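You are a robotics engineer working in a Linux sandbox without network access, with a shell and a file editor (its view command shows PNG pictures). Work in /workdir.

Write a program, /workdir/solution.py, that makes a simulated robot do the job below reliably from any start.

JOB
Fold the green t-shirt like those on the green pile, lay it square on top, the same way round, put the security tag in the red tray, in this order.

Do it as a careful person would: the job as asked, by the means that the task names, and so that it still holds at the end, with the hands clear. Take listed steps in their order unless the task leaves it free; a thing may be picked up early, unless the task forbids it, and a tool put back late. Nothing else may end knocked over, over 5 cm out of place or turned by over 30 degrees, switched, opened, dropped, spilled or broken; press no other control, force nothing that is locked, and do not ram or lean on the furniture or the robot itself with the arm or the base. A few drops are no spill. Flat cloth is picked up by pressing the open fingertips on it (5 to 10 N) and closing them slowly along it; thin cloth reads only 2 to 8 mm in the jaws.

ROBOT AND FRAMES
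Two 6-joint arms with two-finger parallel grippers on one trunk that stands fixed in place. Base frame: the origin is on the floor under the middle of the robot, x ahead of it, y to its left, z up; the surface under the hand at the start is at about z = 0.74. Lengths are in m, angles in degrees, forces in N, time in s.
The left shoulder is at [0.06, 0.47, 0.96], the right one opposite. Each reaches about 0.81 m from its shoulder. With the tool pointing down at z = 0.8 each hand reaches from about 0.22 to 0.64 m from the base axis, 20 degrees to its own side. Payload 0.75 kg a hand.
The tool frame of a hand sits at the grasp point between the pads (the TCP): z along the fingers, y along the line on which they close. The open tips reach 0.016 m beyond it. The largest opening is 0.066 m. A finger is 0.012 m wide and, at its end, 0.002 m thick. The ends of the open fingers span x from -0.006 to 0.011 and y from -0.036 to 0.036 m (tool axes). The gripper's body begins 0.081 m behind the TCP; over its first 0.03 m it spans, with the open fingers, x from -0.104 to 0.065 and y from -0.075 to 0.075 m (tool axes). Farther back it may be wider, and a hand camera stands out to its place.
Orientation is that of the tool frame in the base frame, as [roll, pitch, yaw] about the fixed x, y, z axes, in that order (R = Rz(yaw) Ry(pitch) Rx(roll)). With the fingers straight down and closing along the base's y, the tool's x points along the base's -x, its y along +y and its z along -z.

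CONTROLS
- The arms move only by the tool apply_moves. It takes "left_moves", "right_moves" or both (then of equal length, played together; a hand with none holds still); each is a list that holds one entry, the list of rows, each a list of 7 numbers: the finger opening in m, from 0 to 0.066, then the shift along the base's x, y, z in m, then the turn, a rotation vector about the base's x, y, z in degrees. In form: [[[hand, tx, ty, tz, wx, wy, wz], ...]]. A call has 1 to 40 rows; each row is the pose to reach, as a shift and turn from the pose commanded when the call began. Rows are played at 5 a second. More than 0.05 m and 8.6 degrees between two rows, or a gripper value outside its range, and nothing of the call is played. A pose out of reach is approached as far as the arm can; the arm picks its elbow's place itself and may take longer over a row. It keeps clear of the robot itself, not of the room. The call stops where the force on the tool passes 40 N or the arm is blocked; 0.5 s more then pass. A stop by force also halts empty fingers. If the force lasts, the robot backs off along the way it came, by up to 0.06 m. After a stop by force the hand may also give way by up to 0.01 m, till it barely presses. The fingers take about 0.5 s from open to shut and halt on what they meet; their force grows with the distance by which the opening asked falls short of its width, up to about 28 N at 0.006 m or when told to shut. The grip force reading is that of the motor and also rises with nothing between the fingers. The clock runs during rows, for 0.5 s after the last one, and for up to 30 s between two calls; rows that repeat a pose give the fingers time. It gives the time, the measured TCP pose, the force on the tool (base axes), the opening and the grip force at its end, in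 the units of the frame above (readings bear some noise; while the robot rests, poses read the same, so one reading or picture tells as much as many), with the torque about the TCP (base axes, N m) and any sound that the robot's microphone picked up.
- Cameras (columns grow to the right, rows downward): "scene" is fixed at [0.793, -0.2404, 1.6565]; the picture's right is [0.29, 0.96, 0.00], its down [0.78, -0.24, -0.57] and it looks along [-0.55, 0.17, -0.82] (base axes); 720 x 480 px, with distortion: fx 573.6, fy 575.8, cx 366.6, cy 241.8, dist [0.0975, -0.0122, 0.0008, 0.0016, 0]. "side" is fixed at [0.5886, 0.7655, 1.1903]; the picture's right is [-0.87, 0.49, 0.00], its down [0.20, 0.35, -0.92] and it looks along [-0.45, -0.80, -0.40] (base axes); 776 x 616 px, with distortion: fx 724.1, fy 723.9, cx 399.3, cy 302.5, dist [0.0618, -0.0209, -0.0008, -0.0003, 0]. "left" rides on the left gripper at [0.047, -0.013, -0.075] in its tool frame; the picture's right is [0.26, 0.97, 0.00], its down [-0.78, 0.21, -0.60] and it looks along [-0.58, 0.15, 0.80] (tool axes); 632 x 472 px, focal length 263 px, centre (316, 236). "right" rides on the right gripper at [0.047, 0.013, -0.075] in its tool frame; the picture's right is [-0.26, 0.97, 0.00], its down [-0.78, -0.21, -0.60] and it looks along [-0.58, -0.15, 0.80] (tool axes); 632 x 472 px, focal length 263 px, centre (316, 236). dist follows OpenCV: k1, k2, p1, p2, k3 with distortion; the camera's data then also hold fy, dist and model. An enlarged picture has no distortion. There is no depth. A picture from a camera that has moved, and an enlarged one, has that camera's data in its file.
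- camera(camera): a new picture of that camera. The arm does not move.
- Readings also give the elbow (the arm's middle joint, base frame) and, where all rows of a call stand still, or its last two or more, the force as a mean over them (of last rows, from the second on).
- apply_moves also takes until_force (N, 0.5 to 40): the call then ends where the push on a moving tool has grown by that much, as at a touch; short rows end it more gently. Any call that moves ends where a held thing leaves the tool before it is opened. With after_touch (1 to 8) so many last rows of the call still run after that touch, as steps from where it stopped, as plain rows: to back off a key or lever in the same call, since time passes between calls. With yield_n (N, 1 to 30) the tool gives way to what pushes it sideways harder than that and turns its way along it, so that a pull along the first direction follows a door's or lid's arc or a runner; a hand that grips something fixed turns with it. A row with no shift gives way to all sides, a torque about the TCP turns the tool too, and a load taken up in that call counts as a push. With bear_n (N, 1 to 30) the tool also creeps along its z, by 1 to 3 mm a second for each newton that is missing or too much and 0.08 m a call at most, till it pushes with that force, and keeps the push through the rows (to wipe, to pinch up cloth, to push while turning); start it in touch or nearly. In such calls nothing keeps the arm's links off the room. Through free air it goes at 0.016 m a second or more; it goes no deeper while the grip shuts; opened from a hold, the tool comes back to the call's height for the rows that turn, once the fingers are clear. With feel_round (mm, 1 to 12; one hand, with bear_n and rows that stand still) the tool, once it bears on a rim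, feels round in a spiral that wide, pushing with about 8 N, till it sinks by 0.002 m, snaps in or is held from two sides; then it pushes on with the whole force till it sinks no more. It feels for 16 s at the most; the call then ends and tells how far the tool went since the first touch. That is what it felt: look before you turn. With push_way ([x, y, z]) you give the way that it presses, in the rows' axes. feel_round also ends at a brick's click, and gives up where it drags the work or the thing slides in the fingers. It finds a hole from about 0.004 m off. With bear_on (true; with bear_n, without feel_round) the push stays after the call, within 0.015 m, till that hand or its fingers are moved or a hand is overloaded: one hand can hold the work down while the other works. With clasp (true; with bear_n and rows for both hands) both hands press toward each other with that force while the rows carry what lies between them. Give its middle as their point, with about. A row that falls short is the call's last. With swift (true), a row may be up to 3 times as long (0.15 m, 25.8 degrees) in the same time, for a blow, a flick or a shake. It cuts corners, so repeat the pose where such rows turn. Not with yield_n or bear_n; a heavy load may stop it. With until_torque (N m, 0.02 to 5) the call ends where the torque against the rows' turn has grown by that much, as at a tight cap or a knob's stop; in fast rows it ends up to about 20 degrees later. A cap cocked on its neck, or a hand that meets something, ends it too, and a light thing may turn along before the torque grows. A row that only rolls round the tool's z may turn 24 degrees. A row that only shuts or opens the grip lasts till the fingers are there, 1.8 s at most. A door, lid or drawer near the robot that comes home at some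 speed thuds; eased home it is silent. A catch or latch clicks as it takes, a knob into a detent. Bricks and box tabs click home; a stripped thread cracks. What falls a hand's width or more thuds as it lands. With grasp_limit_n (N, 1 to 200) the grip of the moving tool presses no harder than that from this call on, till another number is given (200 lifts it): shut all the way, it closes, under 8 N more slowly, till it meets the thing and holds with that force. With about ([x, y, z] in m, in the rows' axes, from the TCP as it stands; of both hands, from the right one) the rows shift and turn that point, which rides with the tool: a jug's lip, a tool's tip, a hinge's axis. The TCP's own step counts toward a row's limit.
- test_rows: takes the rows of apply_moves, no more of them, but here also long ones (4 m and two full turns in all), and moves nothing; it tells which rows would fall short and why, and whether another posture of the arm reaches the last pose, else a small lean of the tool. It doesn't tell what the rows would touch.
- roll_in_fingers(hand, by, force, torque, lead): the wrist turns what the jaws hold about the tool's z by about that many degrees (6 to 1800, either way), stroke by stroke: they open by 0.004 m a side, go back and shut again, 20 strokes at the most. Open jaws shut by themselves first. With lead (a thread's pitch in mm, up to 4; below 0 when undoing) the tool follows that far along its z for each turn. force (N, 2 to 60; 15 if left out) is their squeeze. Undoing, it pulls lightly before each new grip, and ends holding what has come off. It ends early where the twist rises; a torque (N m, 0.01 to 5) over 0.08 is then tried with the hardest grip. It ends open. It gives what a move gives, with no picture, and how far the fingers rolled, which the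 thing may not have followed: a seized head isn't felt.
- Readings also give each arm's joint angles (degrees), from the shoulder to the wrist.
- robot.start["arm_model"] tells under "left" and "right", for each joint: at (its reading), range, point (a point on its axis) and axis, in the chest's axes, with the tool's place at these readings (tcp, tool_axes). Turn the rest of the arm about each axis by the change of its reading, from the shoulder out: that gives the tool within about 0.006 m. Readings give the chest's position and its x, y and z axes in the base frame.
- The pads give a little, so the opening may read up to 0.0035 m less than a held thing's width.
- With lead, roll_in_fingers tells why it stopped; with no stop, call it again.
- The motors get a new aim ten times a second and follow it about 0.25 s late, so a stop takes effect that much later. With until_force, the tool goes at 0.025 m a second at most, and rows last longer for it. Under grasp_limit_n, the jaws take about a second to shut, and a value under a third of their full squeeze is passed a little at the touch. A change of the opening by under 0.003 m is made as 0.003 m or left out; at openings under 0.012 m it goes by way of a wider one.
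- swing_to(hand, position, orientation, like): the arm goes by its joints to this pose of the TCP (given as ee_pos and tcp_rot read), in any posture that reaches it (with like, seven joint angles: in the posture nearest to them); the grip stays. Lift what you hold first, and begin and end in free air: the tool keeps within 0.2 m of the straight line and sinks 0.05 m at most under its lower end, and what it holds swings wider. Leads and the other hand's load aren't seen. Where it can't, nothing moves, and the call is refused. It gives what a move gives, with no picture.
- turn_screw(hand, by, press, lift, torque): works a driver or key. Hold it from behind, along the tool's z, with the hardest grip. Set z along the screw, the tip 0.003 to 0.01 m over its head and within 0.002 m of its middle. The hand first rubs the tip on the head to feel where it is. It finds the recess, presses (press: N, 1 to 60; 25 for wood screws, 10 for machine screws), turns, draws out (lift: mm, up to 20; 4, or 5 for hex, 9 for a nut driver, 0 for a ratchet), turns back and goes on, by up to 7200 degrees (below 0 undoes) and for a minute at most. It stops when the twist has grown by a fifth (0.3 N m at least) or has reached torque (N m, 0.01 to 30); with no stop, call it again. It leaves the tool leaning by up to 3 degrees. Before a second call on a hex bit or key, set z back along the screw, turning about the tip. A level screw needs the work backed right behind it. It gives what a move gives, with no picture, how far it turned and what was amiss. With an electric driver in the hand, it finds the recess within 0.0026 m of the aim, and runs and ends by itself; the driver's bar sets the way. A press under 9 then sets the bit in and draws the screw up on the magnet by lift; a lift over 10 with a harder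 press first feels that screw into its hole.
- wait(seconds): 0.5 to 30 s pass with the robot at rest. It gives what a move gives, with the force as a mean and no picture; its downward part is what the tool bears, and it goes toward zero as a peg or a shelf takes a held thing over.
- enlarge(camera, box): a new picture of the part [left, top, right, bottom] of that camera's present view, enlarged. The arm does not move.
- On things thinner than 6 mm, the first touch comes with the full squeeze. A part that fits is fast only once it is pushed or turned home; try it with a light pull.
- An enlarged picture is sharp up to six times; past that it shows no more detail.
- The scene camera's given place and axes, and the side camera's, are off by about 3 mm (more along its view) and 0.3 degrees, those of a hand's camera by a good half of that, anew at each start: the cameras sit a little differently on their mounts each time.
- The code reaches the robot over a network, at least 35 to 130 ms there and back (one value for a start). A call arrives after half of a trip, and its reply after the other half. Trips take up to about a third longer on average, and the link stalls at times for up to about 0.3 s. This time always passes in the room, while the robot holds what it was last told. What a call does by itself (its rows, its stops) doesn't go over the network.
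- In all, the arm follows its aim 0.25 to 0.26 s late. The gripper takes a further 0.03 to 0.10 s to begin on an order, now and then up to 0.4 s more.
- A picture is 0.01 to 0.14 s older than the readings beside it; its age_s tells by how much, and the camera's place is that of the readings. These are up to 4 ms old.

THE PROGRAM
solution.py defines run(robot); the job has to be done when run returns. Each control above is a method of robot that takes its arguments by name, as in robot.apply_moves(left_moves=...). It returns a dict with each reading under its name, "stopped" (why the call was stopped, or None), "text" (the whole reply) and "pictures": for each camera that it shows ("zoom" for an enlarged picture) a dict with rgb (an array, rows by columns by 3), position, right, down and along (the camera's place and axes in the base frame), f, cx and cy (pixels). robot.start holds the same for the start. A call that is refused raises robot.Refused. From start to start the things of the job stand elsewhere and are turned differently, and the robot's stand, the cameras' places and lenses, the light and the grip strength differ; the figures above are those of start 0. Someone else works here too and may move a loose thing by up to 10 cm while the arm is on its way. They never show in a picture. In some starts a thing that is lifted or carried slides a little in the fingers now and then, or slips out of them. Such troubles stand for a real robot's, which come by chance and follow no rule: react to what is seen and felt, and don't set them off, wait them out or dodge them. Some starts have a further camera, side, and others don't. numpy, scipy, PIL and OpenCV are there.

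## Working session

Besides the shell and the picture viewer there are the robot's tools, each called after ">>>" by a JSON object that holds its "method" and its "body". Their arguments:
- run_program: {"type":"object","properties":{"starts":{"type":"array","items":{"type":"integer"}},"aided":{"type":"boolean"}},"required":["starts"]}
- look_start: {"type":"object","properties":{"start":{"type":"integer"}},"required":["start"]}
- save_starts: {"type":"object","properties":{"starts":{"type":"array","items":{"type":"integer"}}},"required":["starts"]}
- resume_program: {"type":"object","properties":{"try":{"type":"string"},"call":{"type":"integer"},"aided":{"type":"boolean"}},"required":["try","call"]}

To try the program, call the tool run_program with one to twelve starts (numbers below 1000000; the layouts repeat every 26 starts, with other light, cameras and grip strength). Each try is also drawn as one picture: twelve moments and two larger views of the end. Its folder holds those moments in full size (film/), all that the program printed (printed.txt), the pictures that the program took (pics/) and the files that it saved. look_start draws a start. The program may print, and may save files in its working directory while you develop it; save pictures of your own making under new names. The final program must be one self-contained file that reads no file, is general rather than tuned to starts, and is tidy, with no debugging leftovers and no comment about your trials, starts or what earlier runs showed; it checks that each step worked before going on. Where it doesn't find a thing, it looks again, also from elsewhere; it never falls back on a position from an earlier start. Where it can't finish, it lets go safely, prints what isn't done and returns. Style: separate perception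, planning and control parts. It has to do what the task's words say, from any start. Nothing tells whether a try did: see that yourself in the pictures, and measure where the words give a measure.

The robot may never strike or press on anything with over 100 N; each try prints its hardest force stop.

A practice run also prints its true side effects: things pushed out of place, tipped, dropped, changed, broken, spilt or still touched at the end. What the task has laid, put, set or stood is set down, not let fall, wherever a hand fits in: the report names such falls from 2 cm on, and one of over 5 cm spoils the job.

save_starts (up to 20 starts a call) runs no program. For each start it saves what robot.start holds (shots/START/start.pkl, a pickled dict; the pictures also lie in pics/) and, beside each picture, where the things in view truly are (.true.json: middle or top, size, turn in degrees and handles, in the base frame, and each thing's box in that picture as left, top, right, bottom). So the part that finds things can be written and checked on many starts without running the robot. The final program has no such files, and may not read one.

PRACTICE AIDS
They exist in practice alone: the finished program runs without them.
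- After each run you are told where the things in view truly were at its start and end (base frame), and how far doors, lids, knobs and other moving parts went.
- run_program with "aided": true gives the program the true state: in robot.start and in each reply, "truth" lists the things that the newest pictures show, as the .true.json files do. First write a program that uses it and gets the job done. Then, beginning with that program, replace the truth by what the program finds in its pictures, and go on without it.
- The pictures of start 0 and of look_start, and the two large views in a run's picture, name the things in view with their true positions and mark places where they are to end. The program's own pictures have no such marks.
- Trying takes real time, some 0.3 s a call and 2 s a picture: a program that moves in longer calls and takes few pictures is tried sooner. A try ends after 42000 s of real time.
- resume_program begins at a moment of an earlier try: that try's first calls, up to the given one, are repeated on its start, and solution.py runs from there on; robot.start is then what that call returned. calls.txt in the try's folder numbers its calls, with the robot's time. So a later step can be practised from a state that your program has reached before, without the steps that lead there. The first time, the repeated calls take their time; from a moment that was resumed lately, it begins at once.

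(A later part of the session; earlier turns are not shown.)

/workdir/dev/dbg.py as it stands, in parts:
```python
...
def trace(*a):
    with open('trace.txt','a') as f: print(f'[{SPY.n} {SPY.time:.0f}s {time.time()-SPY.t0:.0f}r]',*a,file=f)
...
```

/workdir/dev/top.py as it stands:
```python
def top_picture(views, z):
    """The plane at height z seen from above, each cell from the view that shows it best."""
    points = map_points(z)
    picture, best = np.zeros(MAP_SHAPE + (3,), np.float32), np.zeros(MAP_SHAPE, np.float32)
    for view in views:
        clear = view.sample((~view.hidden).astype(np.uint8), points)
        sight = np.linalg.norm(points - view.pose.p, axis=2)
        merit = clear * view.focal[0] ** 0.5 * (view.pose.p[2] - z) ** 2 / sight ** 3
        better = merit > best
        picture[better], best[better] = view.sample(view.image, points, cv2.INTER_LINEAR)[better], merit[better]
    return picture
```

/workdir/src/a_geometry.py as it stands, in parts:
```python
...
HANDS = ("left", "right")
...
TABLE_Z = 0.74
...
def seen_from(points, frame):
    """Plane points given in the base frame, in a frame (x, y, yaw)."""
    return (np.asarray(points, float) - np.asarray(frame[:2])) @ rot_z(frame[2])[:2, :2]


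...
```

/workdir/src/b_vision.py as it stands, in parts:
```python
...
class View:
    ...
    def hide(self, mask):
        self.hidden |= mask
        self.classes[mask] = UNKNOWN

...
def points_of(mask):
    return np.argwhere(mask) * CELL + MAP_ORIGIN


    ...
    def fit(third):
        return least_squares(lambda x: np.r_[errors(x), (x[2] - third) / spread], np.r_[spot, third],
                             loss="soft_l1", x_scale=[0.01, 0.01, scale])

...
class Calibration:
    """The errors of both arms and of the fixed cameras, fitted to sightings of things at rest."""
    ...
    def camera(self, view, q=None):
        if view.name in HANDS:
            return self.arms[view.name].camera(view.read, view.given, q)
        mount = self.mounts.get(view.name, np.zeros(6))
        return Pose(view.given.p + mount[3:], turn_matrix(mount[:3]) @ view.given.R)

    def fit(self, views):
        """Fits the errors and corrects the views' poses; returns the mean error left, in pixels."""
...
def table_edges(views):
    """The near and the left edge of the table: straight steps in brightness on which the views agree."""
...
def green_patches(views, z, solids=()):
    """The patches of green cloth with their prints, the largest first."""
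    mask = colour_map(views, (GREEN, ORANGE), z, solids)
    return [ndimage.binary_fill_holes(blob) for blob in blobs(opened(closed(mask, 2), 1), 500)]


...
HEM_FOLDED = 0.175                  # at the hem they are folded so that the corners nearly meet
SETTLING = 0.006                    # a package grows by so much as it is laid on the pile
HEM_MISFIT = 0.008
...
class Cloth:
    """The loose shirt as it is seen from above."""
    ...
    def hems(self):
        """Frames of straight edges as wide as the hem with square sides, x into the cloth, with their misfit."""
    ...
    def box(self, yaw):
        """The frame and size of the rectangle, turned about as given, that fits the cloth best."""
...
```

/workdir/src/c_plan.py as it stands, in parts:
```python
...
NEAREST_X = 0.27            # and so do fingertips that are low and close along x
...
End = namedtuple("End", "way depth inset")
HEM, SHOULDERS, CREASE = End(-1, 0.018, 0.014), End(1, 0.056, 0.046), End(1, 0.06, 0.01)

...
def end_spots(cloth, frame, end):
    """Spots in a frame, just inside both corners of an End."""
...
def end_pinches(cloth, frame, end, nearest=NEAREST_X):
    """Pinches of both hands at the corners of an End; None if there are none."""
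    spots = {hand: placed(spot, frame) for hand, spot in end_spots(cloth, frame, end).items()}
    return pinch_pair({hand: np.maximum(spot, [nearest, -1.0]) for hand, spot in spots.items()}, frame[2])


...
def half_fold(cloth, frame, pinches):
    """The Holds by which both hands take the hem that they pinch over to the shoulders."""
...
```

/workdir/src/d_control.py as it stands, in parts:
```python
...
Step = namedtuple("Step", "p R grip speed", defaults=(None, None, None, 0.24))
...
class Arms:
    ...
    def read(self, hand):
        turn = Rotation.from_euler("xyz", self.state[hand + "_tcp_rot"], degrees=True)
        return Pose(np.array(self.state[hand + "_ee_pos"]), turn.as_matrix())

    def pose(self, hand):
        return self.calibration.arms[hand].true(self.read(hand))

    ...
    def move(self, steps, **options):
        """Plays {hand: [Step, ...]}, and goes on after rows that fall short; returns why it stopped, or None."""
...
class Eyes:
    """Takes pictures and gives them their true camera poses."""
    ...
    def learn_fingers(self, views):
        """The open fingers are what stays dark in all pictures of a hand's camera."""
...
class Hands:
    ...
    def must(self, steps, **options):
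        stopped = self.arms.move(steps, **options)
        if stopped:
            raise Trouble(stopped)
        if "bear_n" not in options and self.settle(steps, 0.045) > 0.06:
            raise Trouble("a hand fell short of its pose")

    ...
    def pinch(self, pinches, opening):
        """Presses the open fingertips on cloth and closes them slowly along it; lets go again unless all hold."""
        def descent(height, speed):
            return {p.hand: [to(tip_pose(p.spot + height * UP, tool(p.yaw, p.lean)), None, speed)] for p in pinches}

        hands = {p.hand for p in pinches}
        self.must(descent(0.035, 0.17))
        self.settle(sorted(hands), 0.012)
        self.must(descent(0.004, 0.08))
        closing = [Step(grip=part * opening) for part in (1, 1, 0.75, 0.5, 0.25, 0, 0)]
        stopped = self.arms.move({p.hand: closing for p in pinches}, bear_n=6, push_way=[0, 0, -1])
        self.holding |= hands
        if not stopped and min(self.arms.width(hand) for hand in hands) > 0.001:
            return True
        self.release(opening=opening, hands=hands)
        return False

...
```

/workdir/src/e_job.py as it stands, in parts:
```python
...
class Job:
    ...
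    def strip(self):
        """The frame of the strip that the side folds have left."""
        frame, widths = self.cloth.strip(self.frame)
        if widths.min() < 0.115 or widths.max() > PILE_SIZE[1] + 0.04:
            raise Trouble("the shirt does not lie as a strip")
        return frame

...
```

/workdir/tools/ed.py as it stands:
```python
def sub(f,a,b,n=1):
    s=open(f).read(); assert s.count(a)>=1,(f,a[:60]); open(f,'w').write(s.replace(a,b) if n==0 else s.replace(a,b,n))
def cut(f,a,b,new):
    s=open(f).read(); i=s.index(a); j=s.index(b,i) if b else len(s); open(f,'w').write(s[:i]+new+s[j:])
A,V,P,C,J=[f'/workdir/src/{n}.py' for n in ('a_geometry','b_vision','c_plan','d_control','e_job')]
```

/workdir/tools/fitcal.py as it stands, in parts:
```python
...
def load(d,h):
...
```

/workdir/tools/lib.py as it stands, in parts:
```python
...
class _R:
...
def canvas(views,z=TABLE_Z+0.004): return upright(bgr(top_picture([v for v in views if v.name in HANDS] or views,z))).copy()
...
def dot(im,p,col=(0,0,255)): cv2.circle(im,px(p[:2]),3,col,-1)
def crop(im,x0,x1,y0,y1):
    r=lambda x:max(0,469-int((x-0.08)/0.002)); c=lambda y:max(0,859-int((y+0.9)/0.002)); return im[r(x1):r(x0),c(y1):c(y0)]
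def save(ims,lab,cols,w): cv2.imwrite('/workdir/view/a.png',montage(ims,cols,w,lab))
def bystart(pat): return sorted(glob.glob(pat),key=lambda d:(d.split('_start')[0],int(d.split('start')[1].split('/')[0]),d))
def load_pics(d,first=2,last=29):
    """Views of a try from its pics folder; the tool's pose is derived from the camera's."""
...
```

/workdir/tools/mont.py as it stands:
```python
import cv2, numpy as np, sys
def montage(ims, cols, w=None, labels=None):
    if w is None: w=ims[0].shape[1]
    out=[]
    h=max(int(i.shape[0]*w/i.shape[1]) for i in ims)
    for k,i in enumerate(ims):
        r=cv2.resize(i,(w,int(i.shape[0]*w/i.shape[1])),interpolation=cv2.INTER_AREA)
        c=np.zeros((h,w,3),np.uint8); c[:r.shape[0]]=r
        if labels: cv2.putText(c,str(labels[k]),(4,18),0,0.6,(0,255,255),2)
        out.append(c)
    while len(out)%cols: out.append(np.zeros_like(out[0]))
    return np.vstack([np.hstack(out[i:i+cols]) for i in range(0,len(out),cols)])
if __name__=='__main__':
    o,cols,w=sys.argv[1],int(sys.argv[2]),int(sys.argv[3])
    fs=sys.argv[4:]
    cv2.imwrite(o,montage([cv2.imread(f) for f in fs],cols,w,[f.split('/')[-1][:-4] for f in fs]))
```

View /workdir/view/a.png

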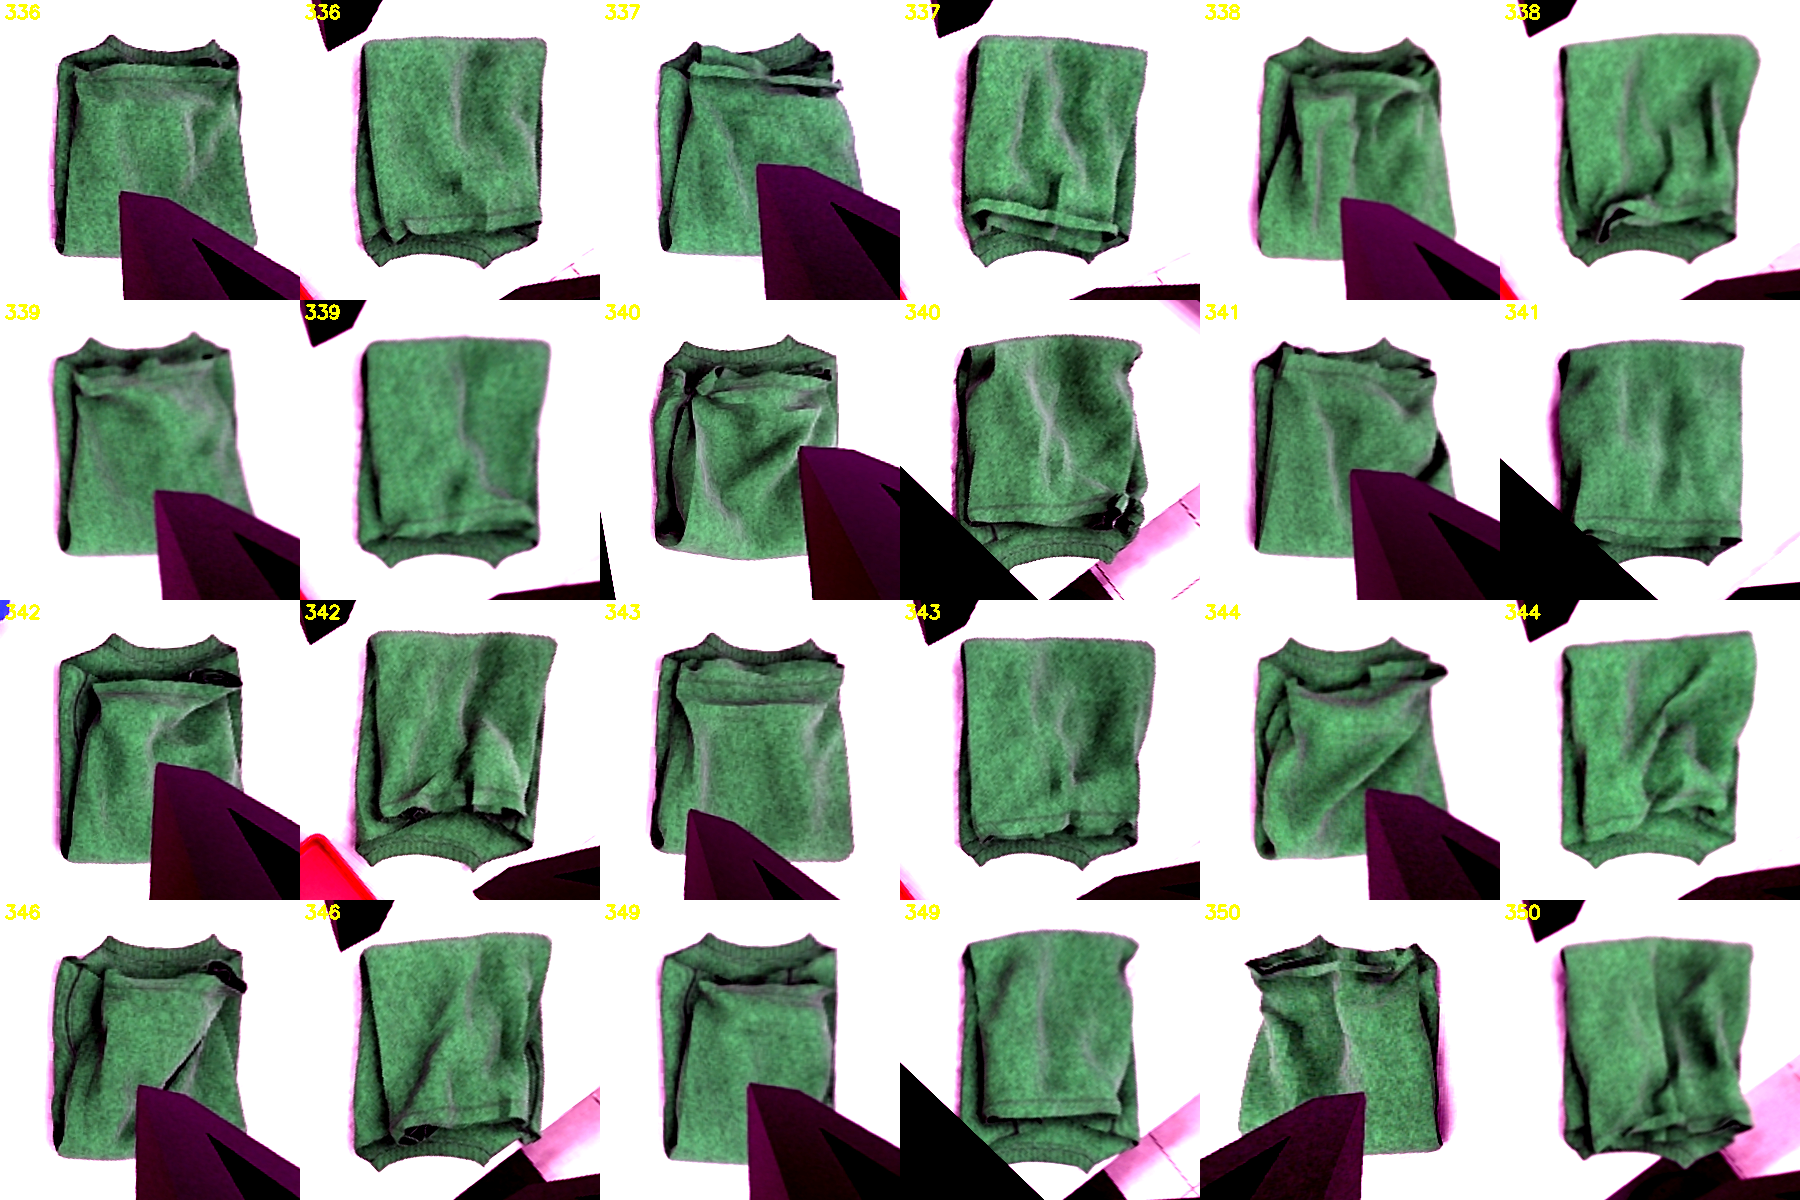

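```bash
cd /workdir && cat > tools/halfs.py <<'E'
"""halfs.py RUN [w]: unaided tries: the strip before and the package after the half fold, with the plan"""
import sys; exec(open('/workdir/tools/lib.py').read())
from multiprocessing import Pool
w=int(sys.argv[2]) if len(sys.argv)>2 else 300
def one(d):
    sv=load_pics(d,2,34); cal=Calibration(); eyes=Eyes(_R({'pictures':{}}),None,cal); eyes.learn_fingers(sv); cal.fit(sv); got=[]; near=table_edges(sv)[0]
    for f in sorted(glob.glob(d+'/pics/*_left.json'))[::-1]:
        j=json.load(open(f)); n=int(f.split('/')[-1][:3])
        if n>40 and j['position'][2]>1.12 and glob.glob(d+f'/pics/{n+1:03d}_right.png') and (glob.glob(d+f'/pics/{n+4:03d}_right.png') or glob.glob(d+f'/pics/{n+5:03d}_right.png')):
            V=[v for v in load_pics(d,n,n+5) if v.name in HANDS and v.pose.p[2]>1.08]
            for v in V: v.pose=cal.camera(v); v.hide(eyes.fingers[v.name])
            ps=[p for p in green_patches(V,TABLE_Z+0.004) if points_of(p)[:,1].mean()>-0.08 and points_of(p)[:,0].mean()<0.8]
            if not ps: continue
            c=Cloth(ps[0],False)
            if c.area>0.03: got.append((c,V))
            if c.area>0.06: break
    (s,SV),(p,PV)=got[-1],got[-2]
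    fr=s.fit(np.r_[s.outline[:,0].max(),s.centre[1],0.0],{1:'all in',-1:'all in'}); fr=s.strip(fr)[0]
    pin=end_pinches(s,fr,HEM,max(NEAREST_X,near+0.008)); paths=half_fold(s,fr,pin); hems=end_spots(s,fr,HEM); sh=end_spots(s,fr,SHOULDERS)
    L=lambda q:seen_from(np.asarray(q)[...,:2],fr); back=L(pin[0].spot)[0]-L(paths['left'][0].tip)[0]; mid=(sh['left']+sh['right'])/2
    r=lambda x:np.round(1000*np.asarray(x)).astype(int)
    txt=f"{d.split('start')[-1]} near {near:.2f} collar x {fr[0]:.3f} len {r(np.ptp(L(s.outline)[:,0]))} pinch {r([L(q.spot)[0] for q in pin])} hems {r([hems[h][0] for h in HANDS])} sh {r(mid[0])} back {r(back)} goal {r(L(paths['left'][-1].tip)[0])} collar moved {r(L(p.outline)[:,0].max()-L(s.outline)[:,0].max())} goal-collar {r(L(paths['left'][-1].tip)[0]-L(p.outline)[:,0].max())} pack {r(p.box(fr[2])[1])}"
    out=[]
    for V in (SV,PV):
        im=canvas(V)
        for q in pin: dot(im,q.spot)
        for h in HANDS: dot(im,paths[h][-1].tip,(255,0,0))
        out.append(crop(im,0.2,0.8,fr[1]-0.15,fr[1]+0.15)[:300,:150])
    return d.split('start')[-1],np.hstack(out),txt
ds=sum([bystart(f'/workdir/runs/{r}'+('' if 'start' in r else '_*')) for r in sys.argv[1].split(',')],[])
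with Pool(4) as p: R=p.map(one,ds)
for r in R: print(r[2])
save([r[1] for r in R],[r[0] for r in R],1800//w,w)
E
python3 tools/halfs.py 043 440
```

```text
336 near 0.23 collar x 0.726 len 444 pinch [-419 -427] hems [-419 -427] sh -55 back 26 goal -81 collar moved -41 goal-collar -43 pack [214 187]
337 near 0.23 collar x 0.728 len 439 pinch [-418 -425] hems [-418 -425] sh -56 back 27 goal -83 collar moved -38 goal-collar -45 pack [211 178]
338 near 0.23 collar x 0.728 len 442 pinch [-425 -422] hems [-425 -422] sh -56 back 27 goal -83 collar moved -35 goal-collar -50 pack [219 175]
339 near 0.23 collar x 0.725 len 441 pinch [-424 -426] hems [-424 -426] sh -60 back 21 goal -80 collar moved -31 goal-collar -49 pack [215 185]
340 near 0.28 collar x 0.715 len 438 pinch [-421 -424] hems [-421 -424] sh -62 back 8 goal -70 collar moved -20 goal-collar -48 pack [218 188]
341 near 0.24 collar x 0.730 len 438 pinch [-421 -422] hems [-421 -422] sh -60 back 25 goal -85 collar moved -37 goal-collar -45 pack [213 186]
342 near 0.23 collar x 0.728 len 448 pinch [-425 -422] hems [-425 -422] sh -55 back 27 goal -83 collar moved -30 goal-collar -57 pack [225 186]
343 near 0.23 collar x 0.702 len 445 pinch [-420 -429] hems [-420 -429] sh -60 back 0 goal -60 collar moved -10 goal-collar -52 pack [218 186]
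344 near 0.24 collar x 0.727 len 438 pinch [-422 -421] hems [-422 -421] sh -59 back 23 goal -82 collar moved -29 goal-collar -54 pack [215 186]
346 near 0.28 collar x 0.713 len 446 pinch [-424 -426] hems [-424 -426] sh -57 back 12 goal -68 collar moved -20 goal-collar -54 pack [220 188]
349 near 0.27 collar x 0.709 len 447 pinch [-424 -428] hems [-424 -429] sh -57 back 6 goal -64 collar moved -16 goal-collar -49 pack [227 177]
350 near 0.32 collar x 0.757 len 451 pinch [-421 -432] hems [-421 -432] sh -56 back 56 goal -112 collar moved -62 goal-collar -52 pack [212 188]
```

View /workdir/view/a.png

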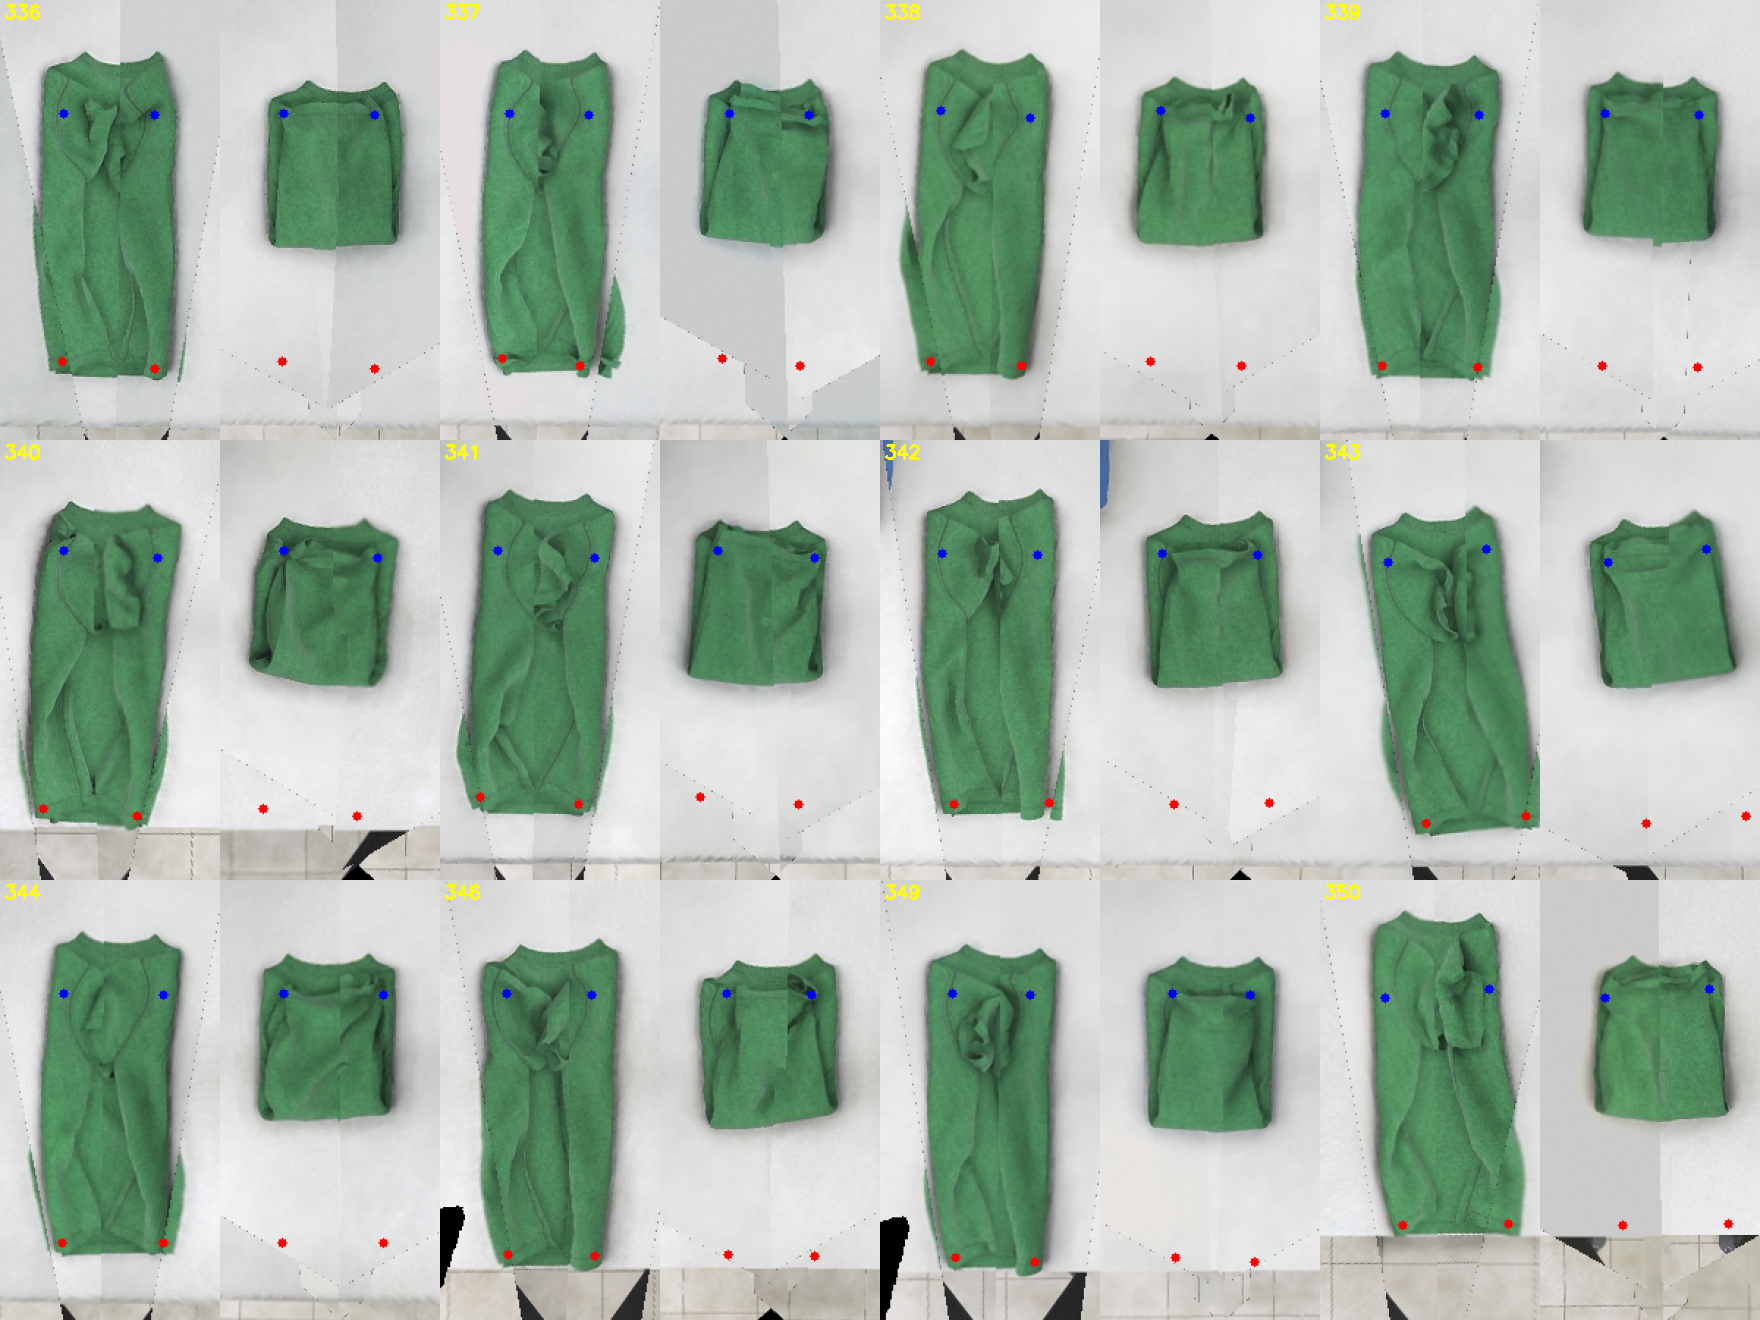

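```bash
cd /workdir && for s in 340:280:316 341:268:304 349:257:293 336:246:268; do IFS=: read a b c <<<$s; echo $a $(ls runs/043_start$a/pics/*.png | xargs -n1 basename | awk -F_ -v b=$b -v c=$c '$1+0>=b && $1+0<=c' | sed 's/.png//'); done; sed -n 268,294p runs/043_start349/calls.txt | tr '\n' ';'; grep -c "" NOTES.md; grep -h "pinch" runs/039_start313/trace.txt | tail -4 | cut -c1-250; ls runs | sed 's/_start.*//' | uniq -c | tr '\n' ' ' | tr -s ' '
```

```text
340 280_right 282_right 285_left 286_right 293_left 294_right 296_left 297_right 299_left 300_right
341 268_right 271_right 273_left 274_right 281_left 282_right 284_left 285_right 288_left 289_right
349 257_right 259_right 261_left 262_right 270_left 271_right 273_left 274_right 276_left 277_right
336 246_right 248_right 250_left 251_right
268 435.9 s apply_moves;269 439.7 s apply_moves;270 439.8 s camera;271 441.6 s apply_moves;272 441.6 s camera;273 443.9 s apply_moves;274 444.6 s apply_moves;275 446.4 s apply_moves;276 447.4 s apply_moves;277 448.4 s apply_moves;278 452.9 s apply_moves;279 455.1 s apply_moves;280 455.2 s camera;281 457.0 s apply_moves;282 457.0 s camera;283 461.0 s apply_moves;284 461.8 s apply_moves;285 463.3 s apply_moves;286 464.3 s apply_moves;287 467.5 s apply_moves;288 471.2 s apply_moves;289 471.3 s camera;290 473.1 s apply_moves;291 473.1 s camera;292 475.2 s apply_moves;293 475.3 s camera;294 477.0 s apply_moves;21
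[12 400s 20r] pinch left [0.493 0.138 0.74 ] -131 25 right [0.406 0.022 0.74 ] 49 25
[15 410s 131r] pinched True l[0.494 0.136 0.753] w7.3/13 Fz9.3 r[0.406 0.029 0.753] w4.7/30 Fz8.7 
 1 004 6 005 12 006 4 007 8 008 10 009 12 010 12 011 1 012 12 013 1 014 1 015 1 016 1 017 1 018 12 019 12 020 12 021 12 022 12 023 12 024 1 025 12 026 2 027 12 028 12 029 12 030 12 031 12 032 12 033 1 034 1 035 1 036 1 037 1 038 1 039 12 040 1 041 1 042 12 043 
```

```bash
cd /workdir && python3 - <<'E'
exec(open('/workdir/tools/lib.py').read())
ims=[];lab=[]
for s,ns in ((340,(285,286,293,294)),(341,(273,274,281,282)),(349,(261,262,270,271))):
    for n in ns:
        f=glob.glob(f'/workdir/runs/043_start{s}/pics/{n:03d}_*.png')[0]; ims.append(cv2.imread(f)); lab.append(f'{s} {f.split("/")[-1]}')
save(ims,lab,4,440)
import re
for r in ('028','029','030','031','032','033'):
    for d in bystart(f'/workdir/runs/{r}_*'):
        try: T=open(d+'/trace.txt').read()
        except: continue
        i=T.rfind('lay_on_pile'); L=re.findall(r'pinched (\w+) l\[.*?\] (w\S+) .*? r\[.*?\] (w\S+)',T)
        print(d.split('/')[-1][:3],d.split('start')[-1],[' '.join(x) for x in L[-2:] if x is L[-1] or x[0]=='False'],end='; ')
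    print()
E
```

```text
028 182 ['False w43.8/0 w44.5/0', 'True w8.3/15 w6.7/13']; 028 183 ['False w44.0/0 w65.9/0']; 028 184 ['True w3.6/33 w7.2/19']; 028 185 ['True w7.2/16 w7.4/14']; 028 186 ['True w6.7/18 w7.5/14']; 028 187 ['True w7.2/14 w6.7/17']; 028 190 ['True w7.0/20 w5.9/33']; 028 192 ['True w6.9/8 w7.6/13']; 028 193 ['True w7.0/15 w6.8/18']; 028 194 ['True w7.0/19 w6.2/22']; 028 198 ['True w6.3/16 w3.8/33']; 028 202 ['True w6.7/15 w6.2/14']; 

030 234 ['True w7.3/3 w2.0/5']; 030 236 ['False w43.7/0 w65.7/0', 'False w44.3/0 w65.7/0']; 030 237 ['False w36.0/0 w36.0/0', 'False w36.0/0 w35.6/0']; 030 238 ['True w3.2/6 w4.3/7']; 030 239 ['True w3.2/21 w2.5/22']; 030 242 ['False w36.0/0 w36.4/0', 'False w36.0/0 w35.6/0']; 030 244 ['True w2.3/18 w3.5/18']; 030 245 ['True w65.9/0 w2.2/14']; 030 246 ['True w4.4/31 w6.7/23']; 030 249 ['True w6.0/14 w4.1/26']; 030 250 ['False w36.0/0 w36.0/0']; 030 254 ['True w2.5/27 w2.4/10']; 
031 260 ['True w4.2/28 w8.7/15']; 031 263 ['True w6.8/16 w7.0/16']; 031 264 ['True w6.9/14 w7.6/16']; 031 265 ['False w44.1/0 w43.5/0', 'True w6.7/16 w6.5/15']; 031 268 ['True w4.9/33 w5.7/21']; 031 270 ['True w7.0/16 w8.1/18']; 031 271 ['True w6.7/14 w4.3/23']; 031 272 ['True w6.3/19 w4.3/33']; 031 276 ['True w6.5/18 w6.7/18']; 031 280 ['True w7.4/16 w7.4/14']; 031 281 ['False w43.7/0 w43.7/0', 'True w4.6/33 w4.2/34']; 031 284 ['True w7.0/17 w6.3/19']; 
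032 286 ['True w8.8/9 w7.3/16']; 032 287 ['True w6.4/18 w7.3/19']; 032 288 ['True w6.9/16 w7.6/17']; 032 292 ['True w7.6/17 w6.1/14']; 032 293 ['False w43.7/0 w44.3/0', 'True w6.8/11 w7.6/13']; 032 294 ['True w7.3/14 w7.9/15']; 032 295 ['True w6.6/13 w7.7/12']; 032 298 ['True w6.3/14 w6.3/21']; 032 300 ['True w6.7/14 w5.2/29']; 032 301 ['True w8.2/20 w6.2/20']; 032 303 ['True w4.9/33 w7.5/20']; 032 309 ['True w7.3/22 w4.7/33']; 
033 312 ['True w6.3/18 w6.1/19']; 033 313 ['True w7.3/16 w4.9/30']; 033 314 ['True w7.4/17 w7.4/20']; 033 315 ['False w44.0/0 w44.2/0', 'True w7.0/18 w7.0/18']; 033 316 ['True w7.8/18 w6.7/16']; 033 317 ['False w43.7/0 w44.3/0', 'True w4.9/33 w5.9/33']; 033 318 ['True w7.5/17 w6.8/15']; 033 319 ['True w6.8/11 w7.9/11']; 033 320 ['True w7.0/15 w6.5/21']; 033 321 ['True w8.3/15 w8.8/12']; 033 323 ['True w8.7/14 w7.8/14']; 033 324 ['False w43.7/0 w43.7/0', 'True w6.2/15 w4.7/24']; 
```

View /workdir/view/a.png

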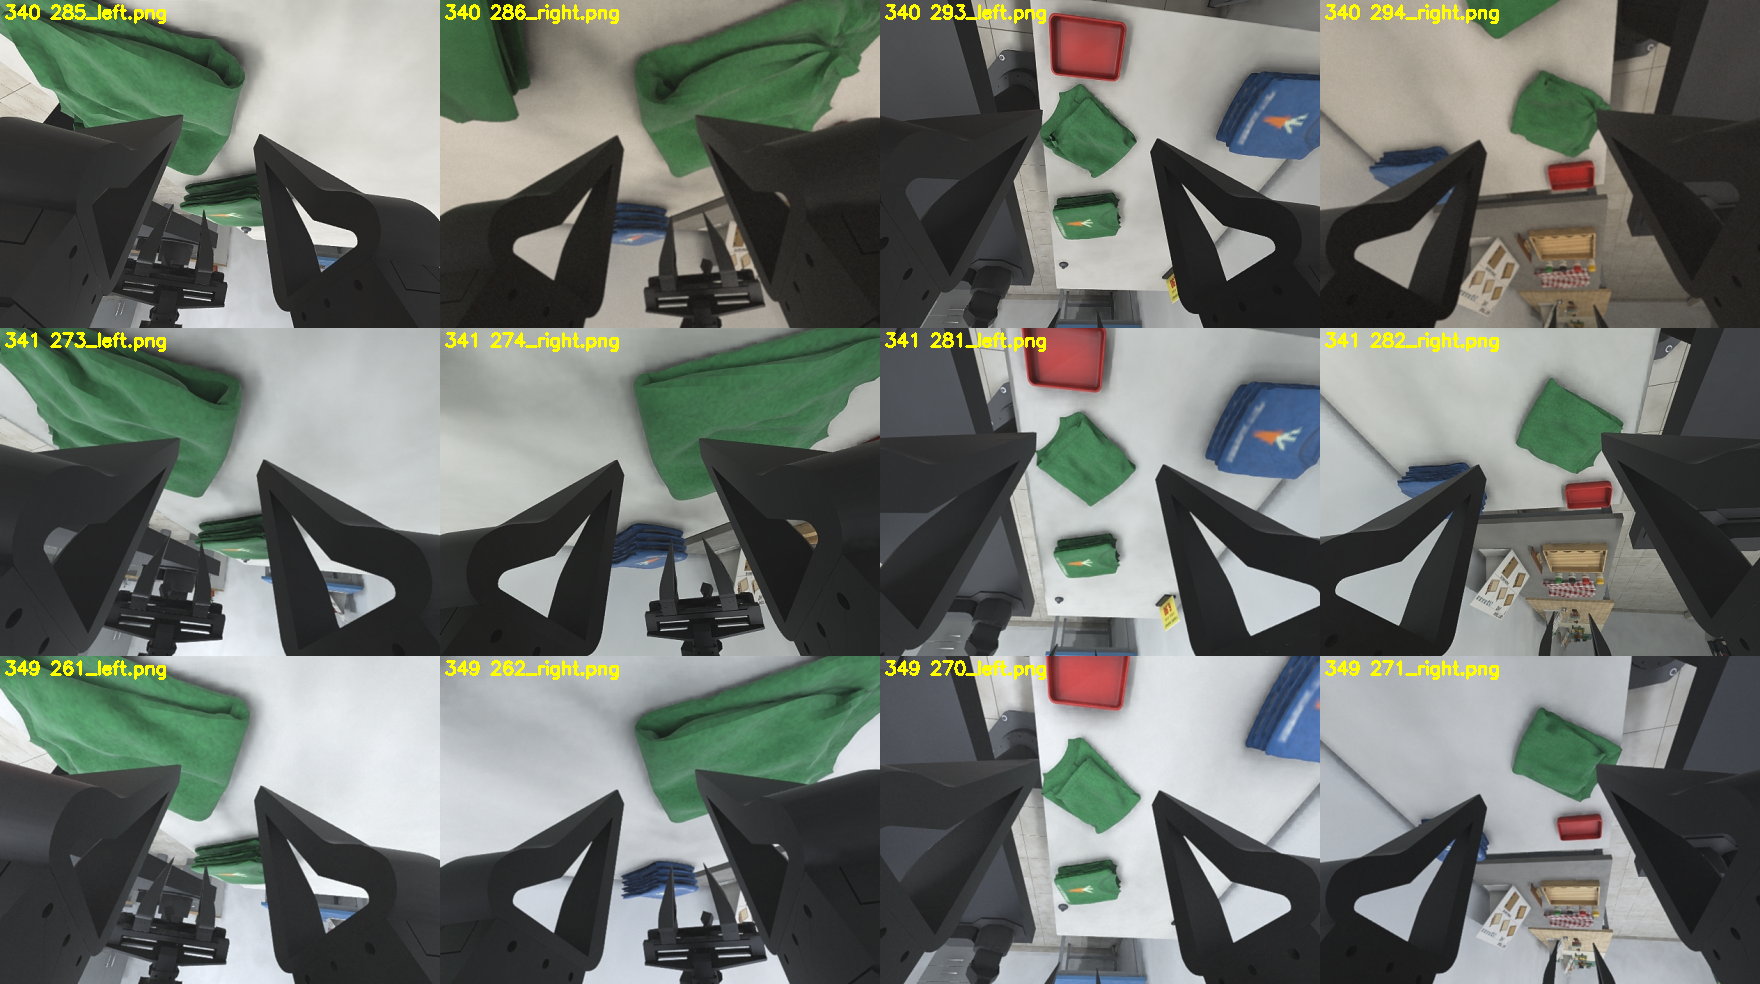

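```bash
cd /workdir && for r in 033_start315 033_start317 033_start324 032_start293 031_start265 031_start281; do n=$(grep -n "pinched False" runs/$r/trace.txt | tail -1 | cut -d: -f1); sed -n "$((n-3)),$((n))p" runs/$r/trace.txt | cut -c1-330; echo; done; cat dev/dbg.py | cut -c1-200 | head -50; sed -n '/    def move/,/^class Eyes/p' src/d_control.py; cat runs/03[123]_*/trace.txt | grep -i "stop" | sed 's/^\[[^]]*\]//' | cut -c1-90 | sed 's/[0-9.]\+/N/g' | sort | uniq -c | sort -rn | head
```

```text
[224 365s 1773r] STOP apply_moves stopped in row 5 (left hand): the held thing left the tool; the commanded pose is now the measured one
[224 365s 1773r] missed l[0.498 0.129 0.754] w14.0/0 Fz3.0 r[0.396 0.04  0.748] w10.9/3 Fz3.3 
      own [0.339, 0.208, 0.744] [0.311, 0.189, 0.745] [0.41, 0.157, 0.751] [0.415, 0.193, 0.757] neck [0.317, 0.217, 0.744] open 0.24 top 0.784
[225 367s 1798r] pinched False l[0.496 0.129 0.84 ] w44.0/0 Fz-5.6 r[0.396 0.038 0.832] w44.2/0 Fz-5.1 

[227 360s 1645r] STOP apply_moves stopped in row 5 (left hand): the held thing left the tool; the commanded pose is now the measured one
[227 360s 1645r] missed l[0.502 0.161 0.751] w14.6/0 Fz1.1 r[0.428 0.044 0.755] w14.3/2 Fz2.6 
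      own [0.331, 0.199, 0.752] [0.321, 0.171, 0.744] [0.415, 0.171, 0.752] [0.37, 0.173, 0.754] neck [0.303, 0.195, 0.742] open 0.25 top 0.778
[228 362s 1668r] pinched False l[0.5   0.162 0.838] w43.7/0 Fz-5.5 r[0.428 0.042 0.838] w44.3/0 Fz-4.2 

[228 346s 1619r] STOP apply_moves stopped in row 5 (right hand): the held thing left the tool; the commanded pose is now the measured one
[228 346s 1619r] missed l[0.522 0.155 0.749] w10.5/3 Fz2.1 r[0.437 0.044 0.749] w10.5/4 Fz2.8 
      own [0.361, 0.193, 0.746] [0.349, 0.171, 0.748] [0.444, 0.18, 0.746] [0.392, 0.177, 0.757] neck [0.331, 0.208, 0.742] open 0.25 top 0.778
[229 347s 1642r] pinched False l[0.523 0.155 0.835] w43.7/0 Fz-4.8 r[0.439 0.043 0.831] w43.7/0 Fz-4.7 

[225 358s 2769r] STOP apply_moves stopped in row 5 (left hand): the held thing left the tool; the commanded pose is now the measured one
[225 358s 2769r] missed l[0.506 0.14  0.754] w9.3/3 Fz3.4 r[0.417 0.033 0.755] w10.4/5 Fz1.6 
      own [0.371, 0.211, 0.754] [0.323, 0.164, 0.749] [0.447, 0.162, 0.747] [0.427, 0.203, 0.753] neck [0.321, 0.212, 0.742] open 0.27 top 0.779
[226 360s 2793r] pinched False l[0.505 0.141 0.837] w43.7/0 Fz-4.2 r[0.418 0.03  0.84 ] w44.3/0 Fz-5.8 

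[239 397s 2230r] STOP apply_moves stopped in row 5 (left hand): the held thing left the tool; the commanded pose is now the measured one
[239 397s 2230r] missed l[0.51  0.149 0.75 ] w13.9/2 Fz0.3 r[0.415 0.046 0.753] w10.3/2 Fz4.3 
      own [0.355, 0.212, 0.746] [0.339, 0.163, 0.756] [0.421, 0.16, 0.75] [0.406, 0.17, 0.761] neck [0.319, 0.21, 0.742] open 0.25 top 0.777
[240 400s 2268r] pinched False l[0.509 0.149 0.835] w44.1/0 Fz-4.4 r[0.416 0.043 0.838] w43.5/0 Fz-4.6 

[206 328s 2141r] STOP apply_moves stopped in row 5 (right hand): the held thing left the tool; the commanded pose is now the measured one
[206 328s 2141r] missed l[0.502 0.134 0.753] w10.9/5 Fz3.6 r[0.435 0.035 0.752] w13.6/1 Fz1.7 
      own [0.367, 0.254, 0.756] [0.299, 0.124, 0.756] [0.384, 0.188, 0.757] [0.368, 0.146, 0.772] neck [0.307, 0.219, 0.742] open 0.26 top 0.789
[207 329s 2165r] pinched False l[0.503 0.134 0.837] w43.7/0 Fz-5.5 r[0.433 0.032 0.838] w43.7/0 Fz-5.2 

import pickle, time, re
np.set_printoptions(precision=3, suppress=True, linewidth=200)
class Spy:
    def __init__(s,robot):
        s.r=robot; s.start=robot.start; s.Refused=robot.Refused; s.n=0; s.truth=robot.start.get('truth'); s.t0=time.time(); s.time=robot.start.get('time_s',0)
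    def __getattr__(s,name):
        def f(**k):
            r=getattr(s.r,name)(**k); s.n+=1
            if r.get('truth'): s.truth=r['truth']
            s.time=r.get('time_s',s.time); s.last=r
            if name=='apply_moves' and not r.get('stopped'):
                for l in r['text'].split('\n'):
                    if any(w in l for w in ('short','reach','ended')):
                        by=[float(x) for x in re.findall(r'short by ([\d.]+) m',l)]
                        i=max(l.find('out of reach'),l.find('ended'),l.find('short')-60,0)
                        if not by or max(by)>0.02 or 'stretched' not in l: trace('NOTE',l[i:i+170])
            if r.get('stopped'): trace('STOP',name,r['stopped'])
            return r
        return f
    def shirt(s):
        for t in s.truth or []:
            if t['name']=='green t-shirt': s._s=t
        return getattr(s,'_s',None)
SPY=None
def trace(*a):
    with open('trace.txt','a') as f: print(f'[{SPY.n} {SPY.time:.0f}s {time.time()-SPY.t0:.0f}r]',*a,file=f)
def spy(robot):
    global SPY; SPY=Spy(robot); return SPY
def state(tag,arms):
    t=SPY.shirt()
    trace(tag,*[f"{h[0]}{arms.tip(h)} w{arms.width(h)*1000:.1f}/{arms.state[h+'_gripper_force']:.0f} Fz{arms.state[h+'_wrist_force'][2]}" for h in HANDS],
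      *(['\n      own',*t['own_corners'],'neck',t['neck'],'open',t['lies_open'],'top',t['top_z']] if t else []))
def bgr(img): return np.clip(img[:,:,::-1]*225,0,255).astype(np.uint8)
def upright(m): return np.ascontiguousarray(m[::-1,::-1])
def px(p): c=cells_of(p); return (int(round(MAP_SHAPE[1]-1-c[1])),int(round(MAP_SHAPE[0]-1-c[0])))
NSHOT=[0]
def shot(tag,views,marks=(),lines=(),z=TABLE_Z+0.005):
    im=upright(bgr(top_picture([v for v in views if v.name in HANDS] or views,z))).copy(); t=SPY.shirt()
    if t:
        for i,c in enumerate(t['own_corners']+[t['neck']]): cv2.putText(im,'0123n'[i],np.array(px(c[:2]))+[-4,4],0,0.4,(255,0,255),1)
    for m in marks: cv2.circle(im,px(m[:2]),4,(0,0,255),1)
    for l in lines: cv2.polylines(im,[np.array([px(p) for p in l])],True,(255,0,0),1)
    NSHOT[0]+=1; name=f'm{SPY.n:03d}_{tag}'
    cv2.imwrite(name+'.png',im)
    pickle.dump(([(v.name,cv2.imencode('.jpg',np.clip(v.image*200,0,255).astype(np.uint8),[1,97,cv2.IMWRITE_JPEG_SAMPLING_FACTOR,cv2.IMWRITE_JPEG_SAMPLING_FACTOR_444])[1],np.packbits(v.hidden),tuple(v

LAYOUTS={0: [0.485, 0.009], 1: [0.404, 0.125], 2: [0.466, -0.165], 3: [0.411, -0.118], 4: [0.431, -0.163], 5: [0.514, -0.091], 6: [0.47, 0.168], 7: [0.425, -0.086], 8: [0.489, 0.224], 9: [0.513, -0.20
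def layout(): 
    c=SPY.shirt()['centre'][:2]; return min(LAYOUTS,key=lambda k:distance(LAYOUTS[k],c))
    def move(self, steps, **options):
        """Plays {hand: [Step, ...]}, and goes on after rows that fall short; returns why it stopped, or None."""
        rows = self.rows(steps)
        self.wish.update({hand: rows[hand][-1][0] for hand in rows})
        stopped = short = None
        while not stopped and all(rows.values()):
            moves = {hand + "_moves": [[[float(grip), *map(float, pose.p - self.aim[hand].p),
                                         *map(float, turn_vector(pose.R @ self.aim[hand].R.T))]
                                        for pose, grip in rows[hand][:MOST_ROWS]]] for hand in rows}
            self.state = self.robot.apply_moves(**moves, **options)
            stopped, short = self.state["stopped"], re.search(r"out of reach\D*(\d+)", self.state["text"])
            played = max(int(short[1]), 1) if short else MOST_ROWS
            self.aim.update({hand: rows[hand][:played][-1][0] for hand in rows})
            rows = {hand: rows[hand][played:] for hand in rows}
        for hand in rows:
            self.take_up(hand, 1.0 if stopped or "bear_n" in options else 0.0 if short else 0.4)
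        return stopped

    def miss(self, hand):
        return distance(self.wish[hand].p, self.read(hand).p)

    def correct(self, hands):
        """Takes out what some hands have come to rest short of their last poses."""
        for hand in hands:
            self.take_up(hand, 1.0)
        return self.move({hand: [to(self.calibration.arms[hand].true(self.wish[hand])), Step()] for hand in hands})

    def take_up(self, hand, share):
        """Moves the pose that a hand is believed to be told toward the one that it reads."""
        aim, read = self.aim[hand], self.read(hand)
        self.aim[hand] = Pose(aim.p + share * (read.p - aim.p),
                              turn_matrix(share * turn_vector(read.R @ aim.R.T)) @ aim.R)

    def force(self, hand):
        return float(np.linalg.norm(self.state[hand + "_wrist_force"]))


class Eyes:
      5  STOP apply_moves stopped in row N (left hand): the held thing left the tool; the commande
      4  STOP apply_moves stopped in row N (right hand): the held thing left the tool; the command
      3  STOP apply_moves stopped in row N (left hand): the force on the tool passed its limit at 
```

```bash
cd /workdir && python3 - <<'E'
exec(open('/workdir/tools/ed.py').read())
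sub(C,'''        hands = {p.hand for p in pinches}
        self.must(descent(0.035, 0.17))''','''        def close(*parts):
            steps = [Step(grip=part * opening) for part in parts]
            return self.arms.move({p.hand: steps for p in pinches}, bear_n=6, push_way=[0, 0, -1])

        hands = {p.hand for p in pinches}
        self.must(descent(0.035, 0.17))''')
sub(C,'''        closing = [Step(grip=part * opening) for part in (1, 1, 0.75, 0.5, 0.25, 0, 0)]
        stopped = self.arms.move({p.hand: closing for p in pinches}, bear_n=6, push_way=[0, 0, -1])
''','''        stopped = close(1, 1, 0.75, 0.5, 0.25, 0, 0)
        if stopped and "left the tool" in stopped:      # the squeeze can sag before the fingers are shut
            stopped = close(0, 0, 0)
''')
sub(P,'End(1, 0.056, 0.046)','End(1, 0.056, 0.03)')
sub(V,'SETTLING = 0.006                    # a package','SETTLING = (0.02, 0.004)            # a package')
E
grep -n "FOOT" src/*.py; sed -n '/    def slide(/,/    def grasp/p' src/d_control.py
```

```text
src/c_plan.py:253:FOOT = PILE_SIZE[0] / 2 + 0.04      # the hanging package is let down this far ahead of the middle of the pile
src/c_plan.py:305:            strain = max(reach("left", placed([FOOT, 0.07], place)) - 0.735, 0.0)
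src/c_plan.py:510:        between = np.r_[placed([back, 0.0], self.package) + placed([FOOT, 0.0], pile), self.package[2] + pile[2]] / 2
src/c_plan.py:513:        hanging = [(frame, u, self.high, 90) for frame, u in ((self.package, back), (between, 0.0), (pile, FOOT))]
    def slide(self, start, end, z, turn=0.0):
        """Presses the open fingertips on a soft thing of height z and slides and turns it on the table."""
        hand, poses = pressing(np.asarray(start[:2]), np.asarray(end[:2]), z, turn)
        self.travel({**self.idle(), hand: raised(hand, poses[0], 0.1)})
        self.must({hand: [to(raised(hand, poses[0], 0.03)), to(poses[0], None, 0.08)]})
        self.must({hand: [Step()] * 3 + [to(pose, None, 0.1) for pose in poses[1:]] + [Step()]},
                  bear_n=4, push_way=[0, 0, -1])
        self.must({hand: [to(raised(hand, self.arms.goal(hand), height), None, 0.15) for height in (0.03, 0.1)]})

    def pat(self, holds):
        """Presses the nearly shut fingertips on cloth for a moment."""
        def above(height):
            return {hand: [to(raised(hand, carrying(hand, *hold), height), 0.012, 0.1)] for hand, hold in holds.items()}

        self.must(above(0.06))
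        self.settle(holds, 0.005)
        self.must(above(0.0))
        self.must({hand: [Step()] * 8 for hand in holds}, bear_n=6, push_way=[0, 0, -1])
        self.must(above(0.1))

    def push(self, hand, poses):
        """Lowers the open hand beside a thing, takes it through some poses and lifts it out."""
        self.travel({**self.idle(), hand: raised(hand, poses[0], 0.13)})
        self.must({hand: [to(raised(hand, poses[0], 0.1))]})
        self.place(hand, poses[0])
        leaving = [Step(), to(poses[-1], None, 0.1), to(raised(hand, poses[-1], 0.13), None, 0.15)]
        self.must({hand: [to(pose, None, 0.07) for pose in poses[1:-1]] + leaving})

    def grasp(self, hand, hold, least):
```

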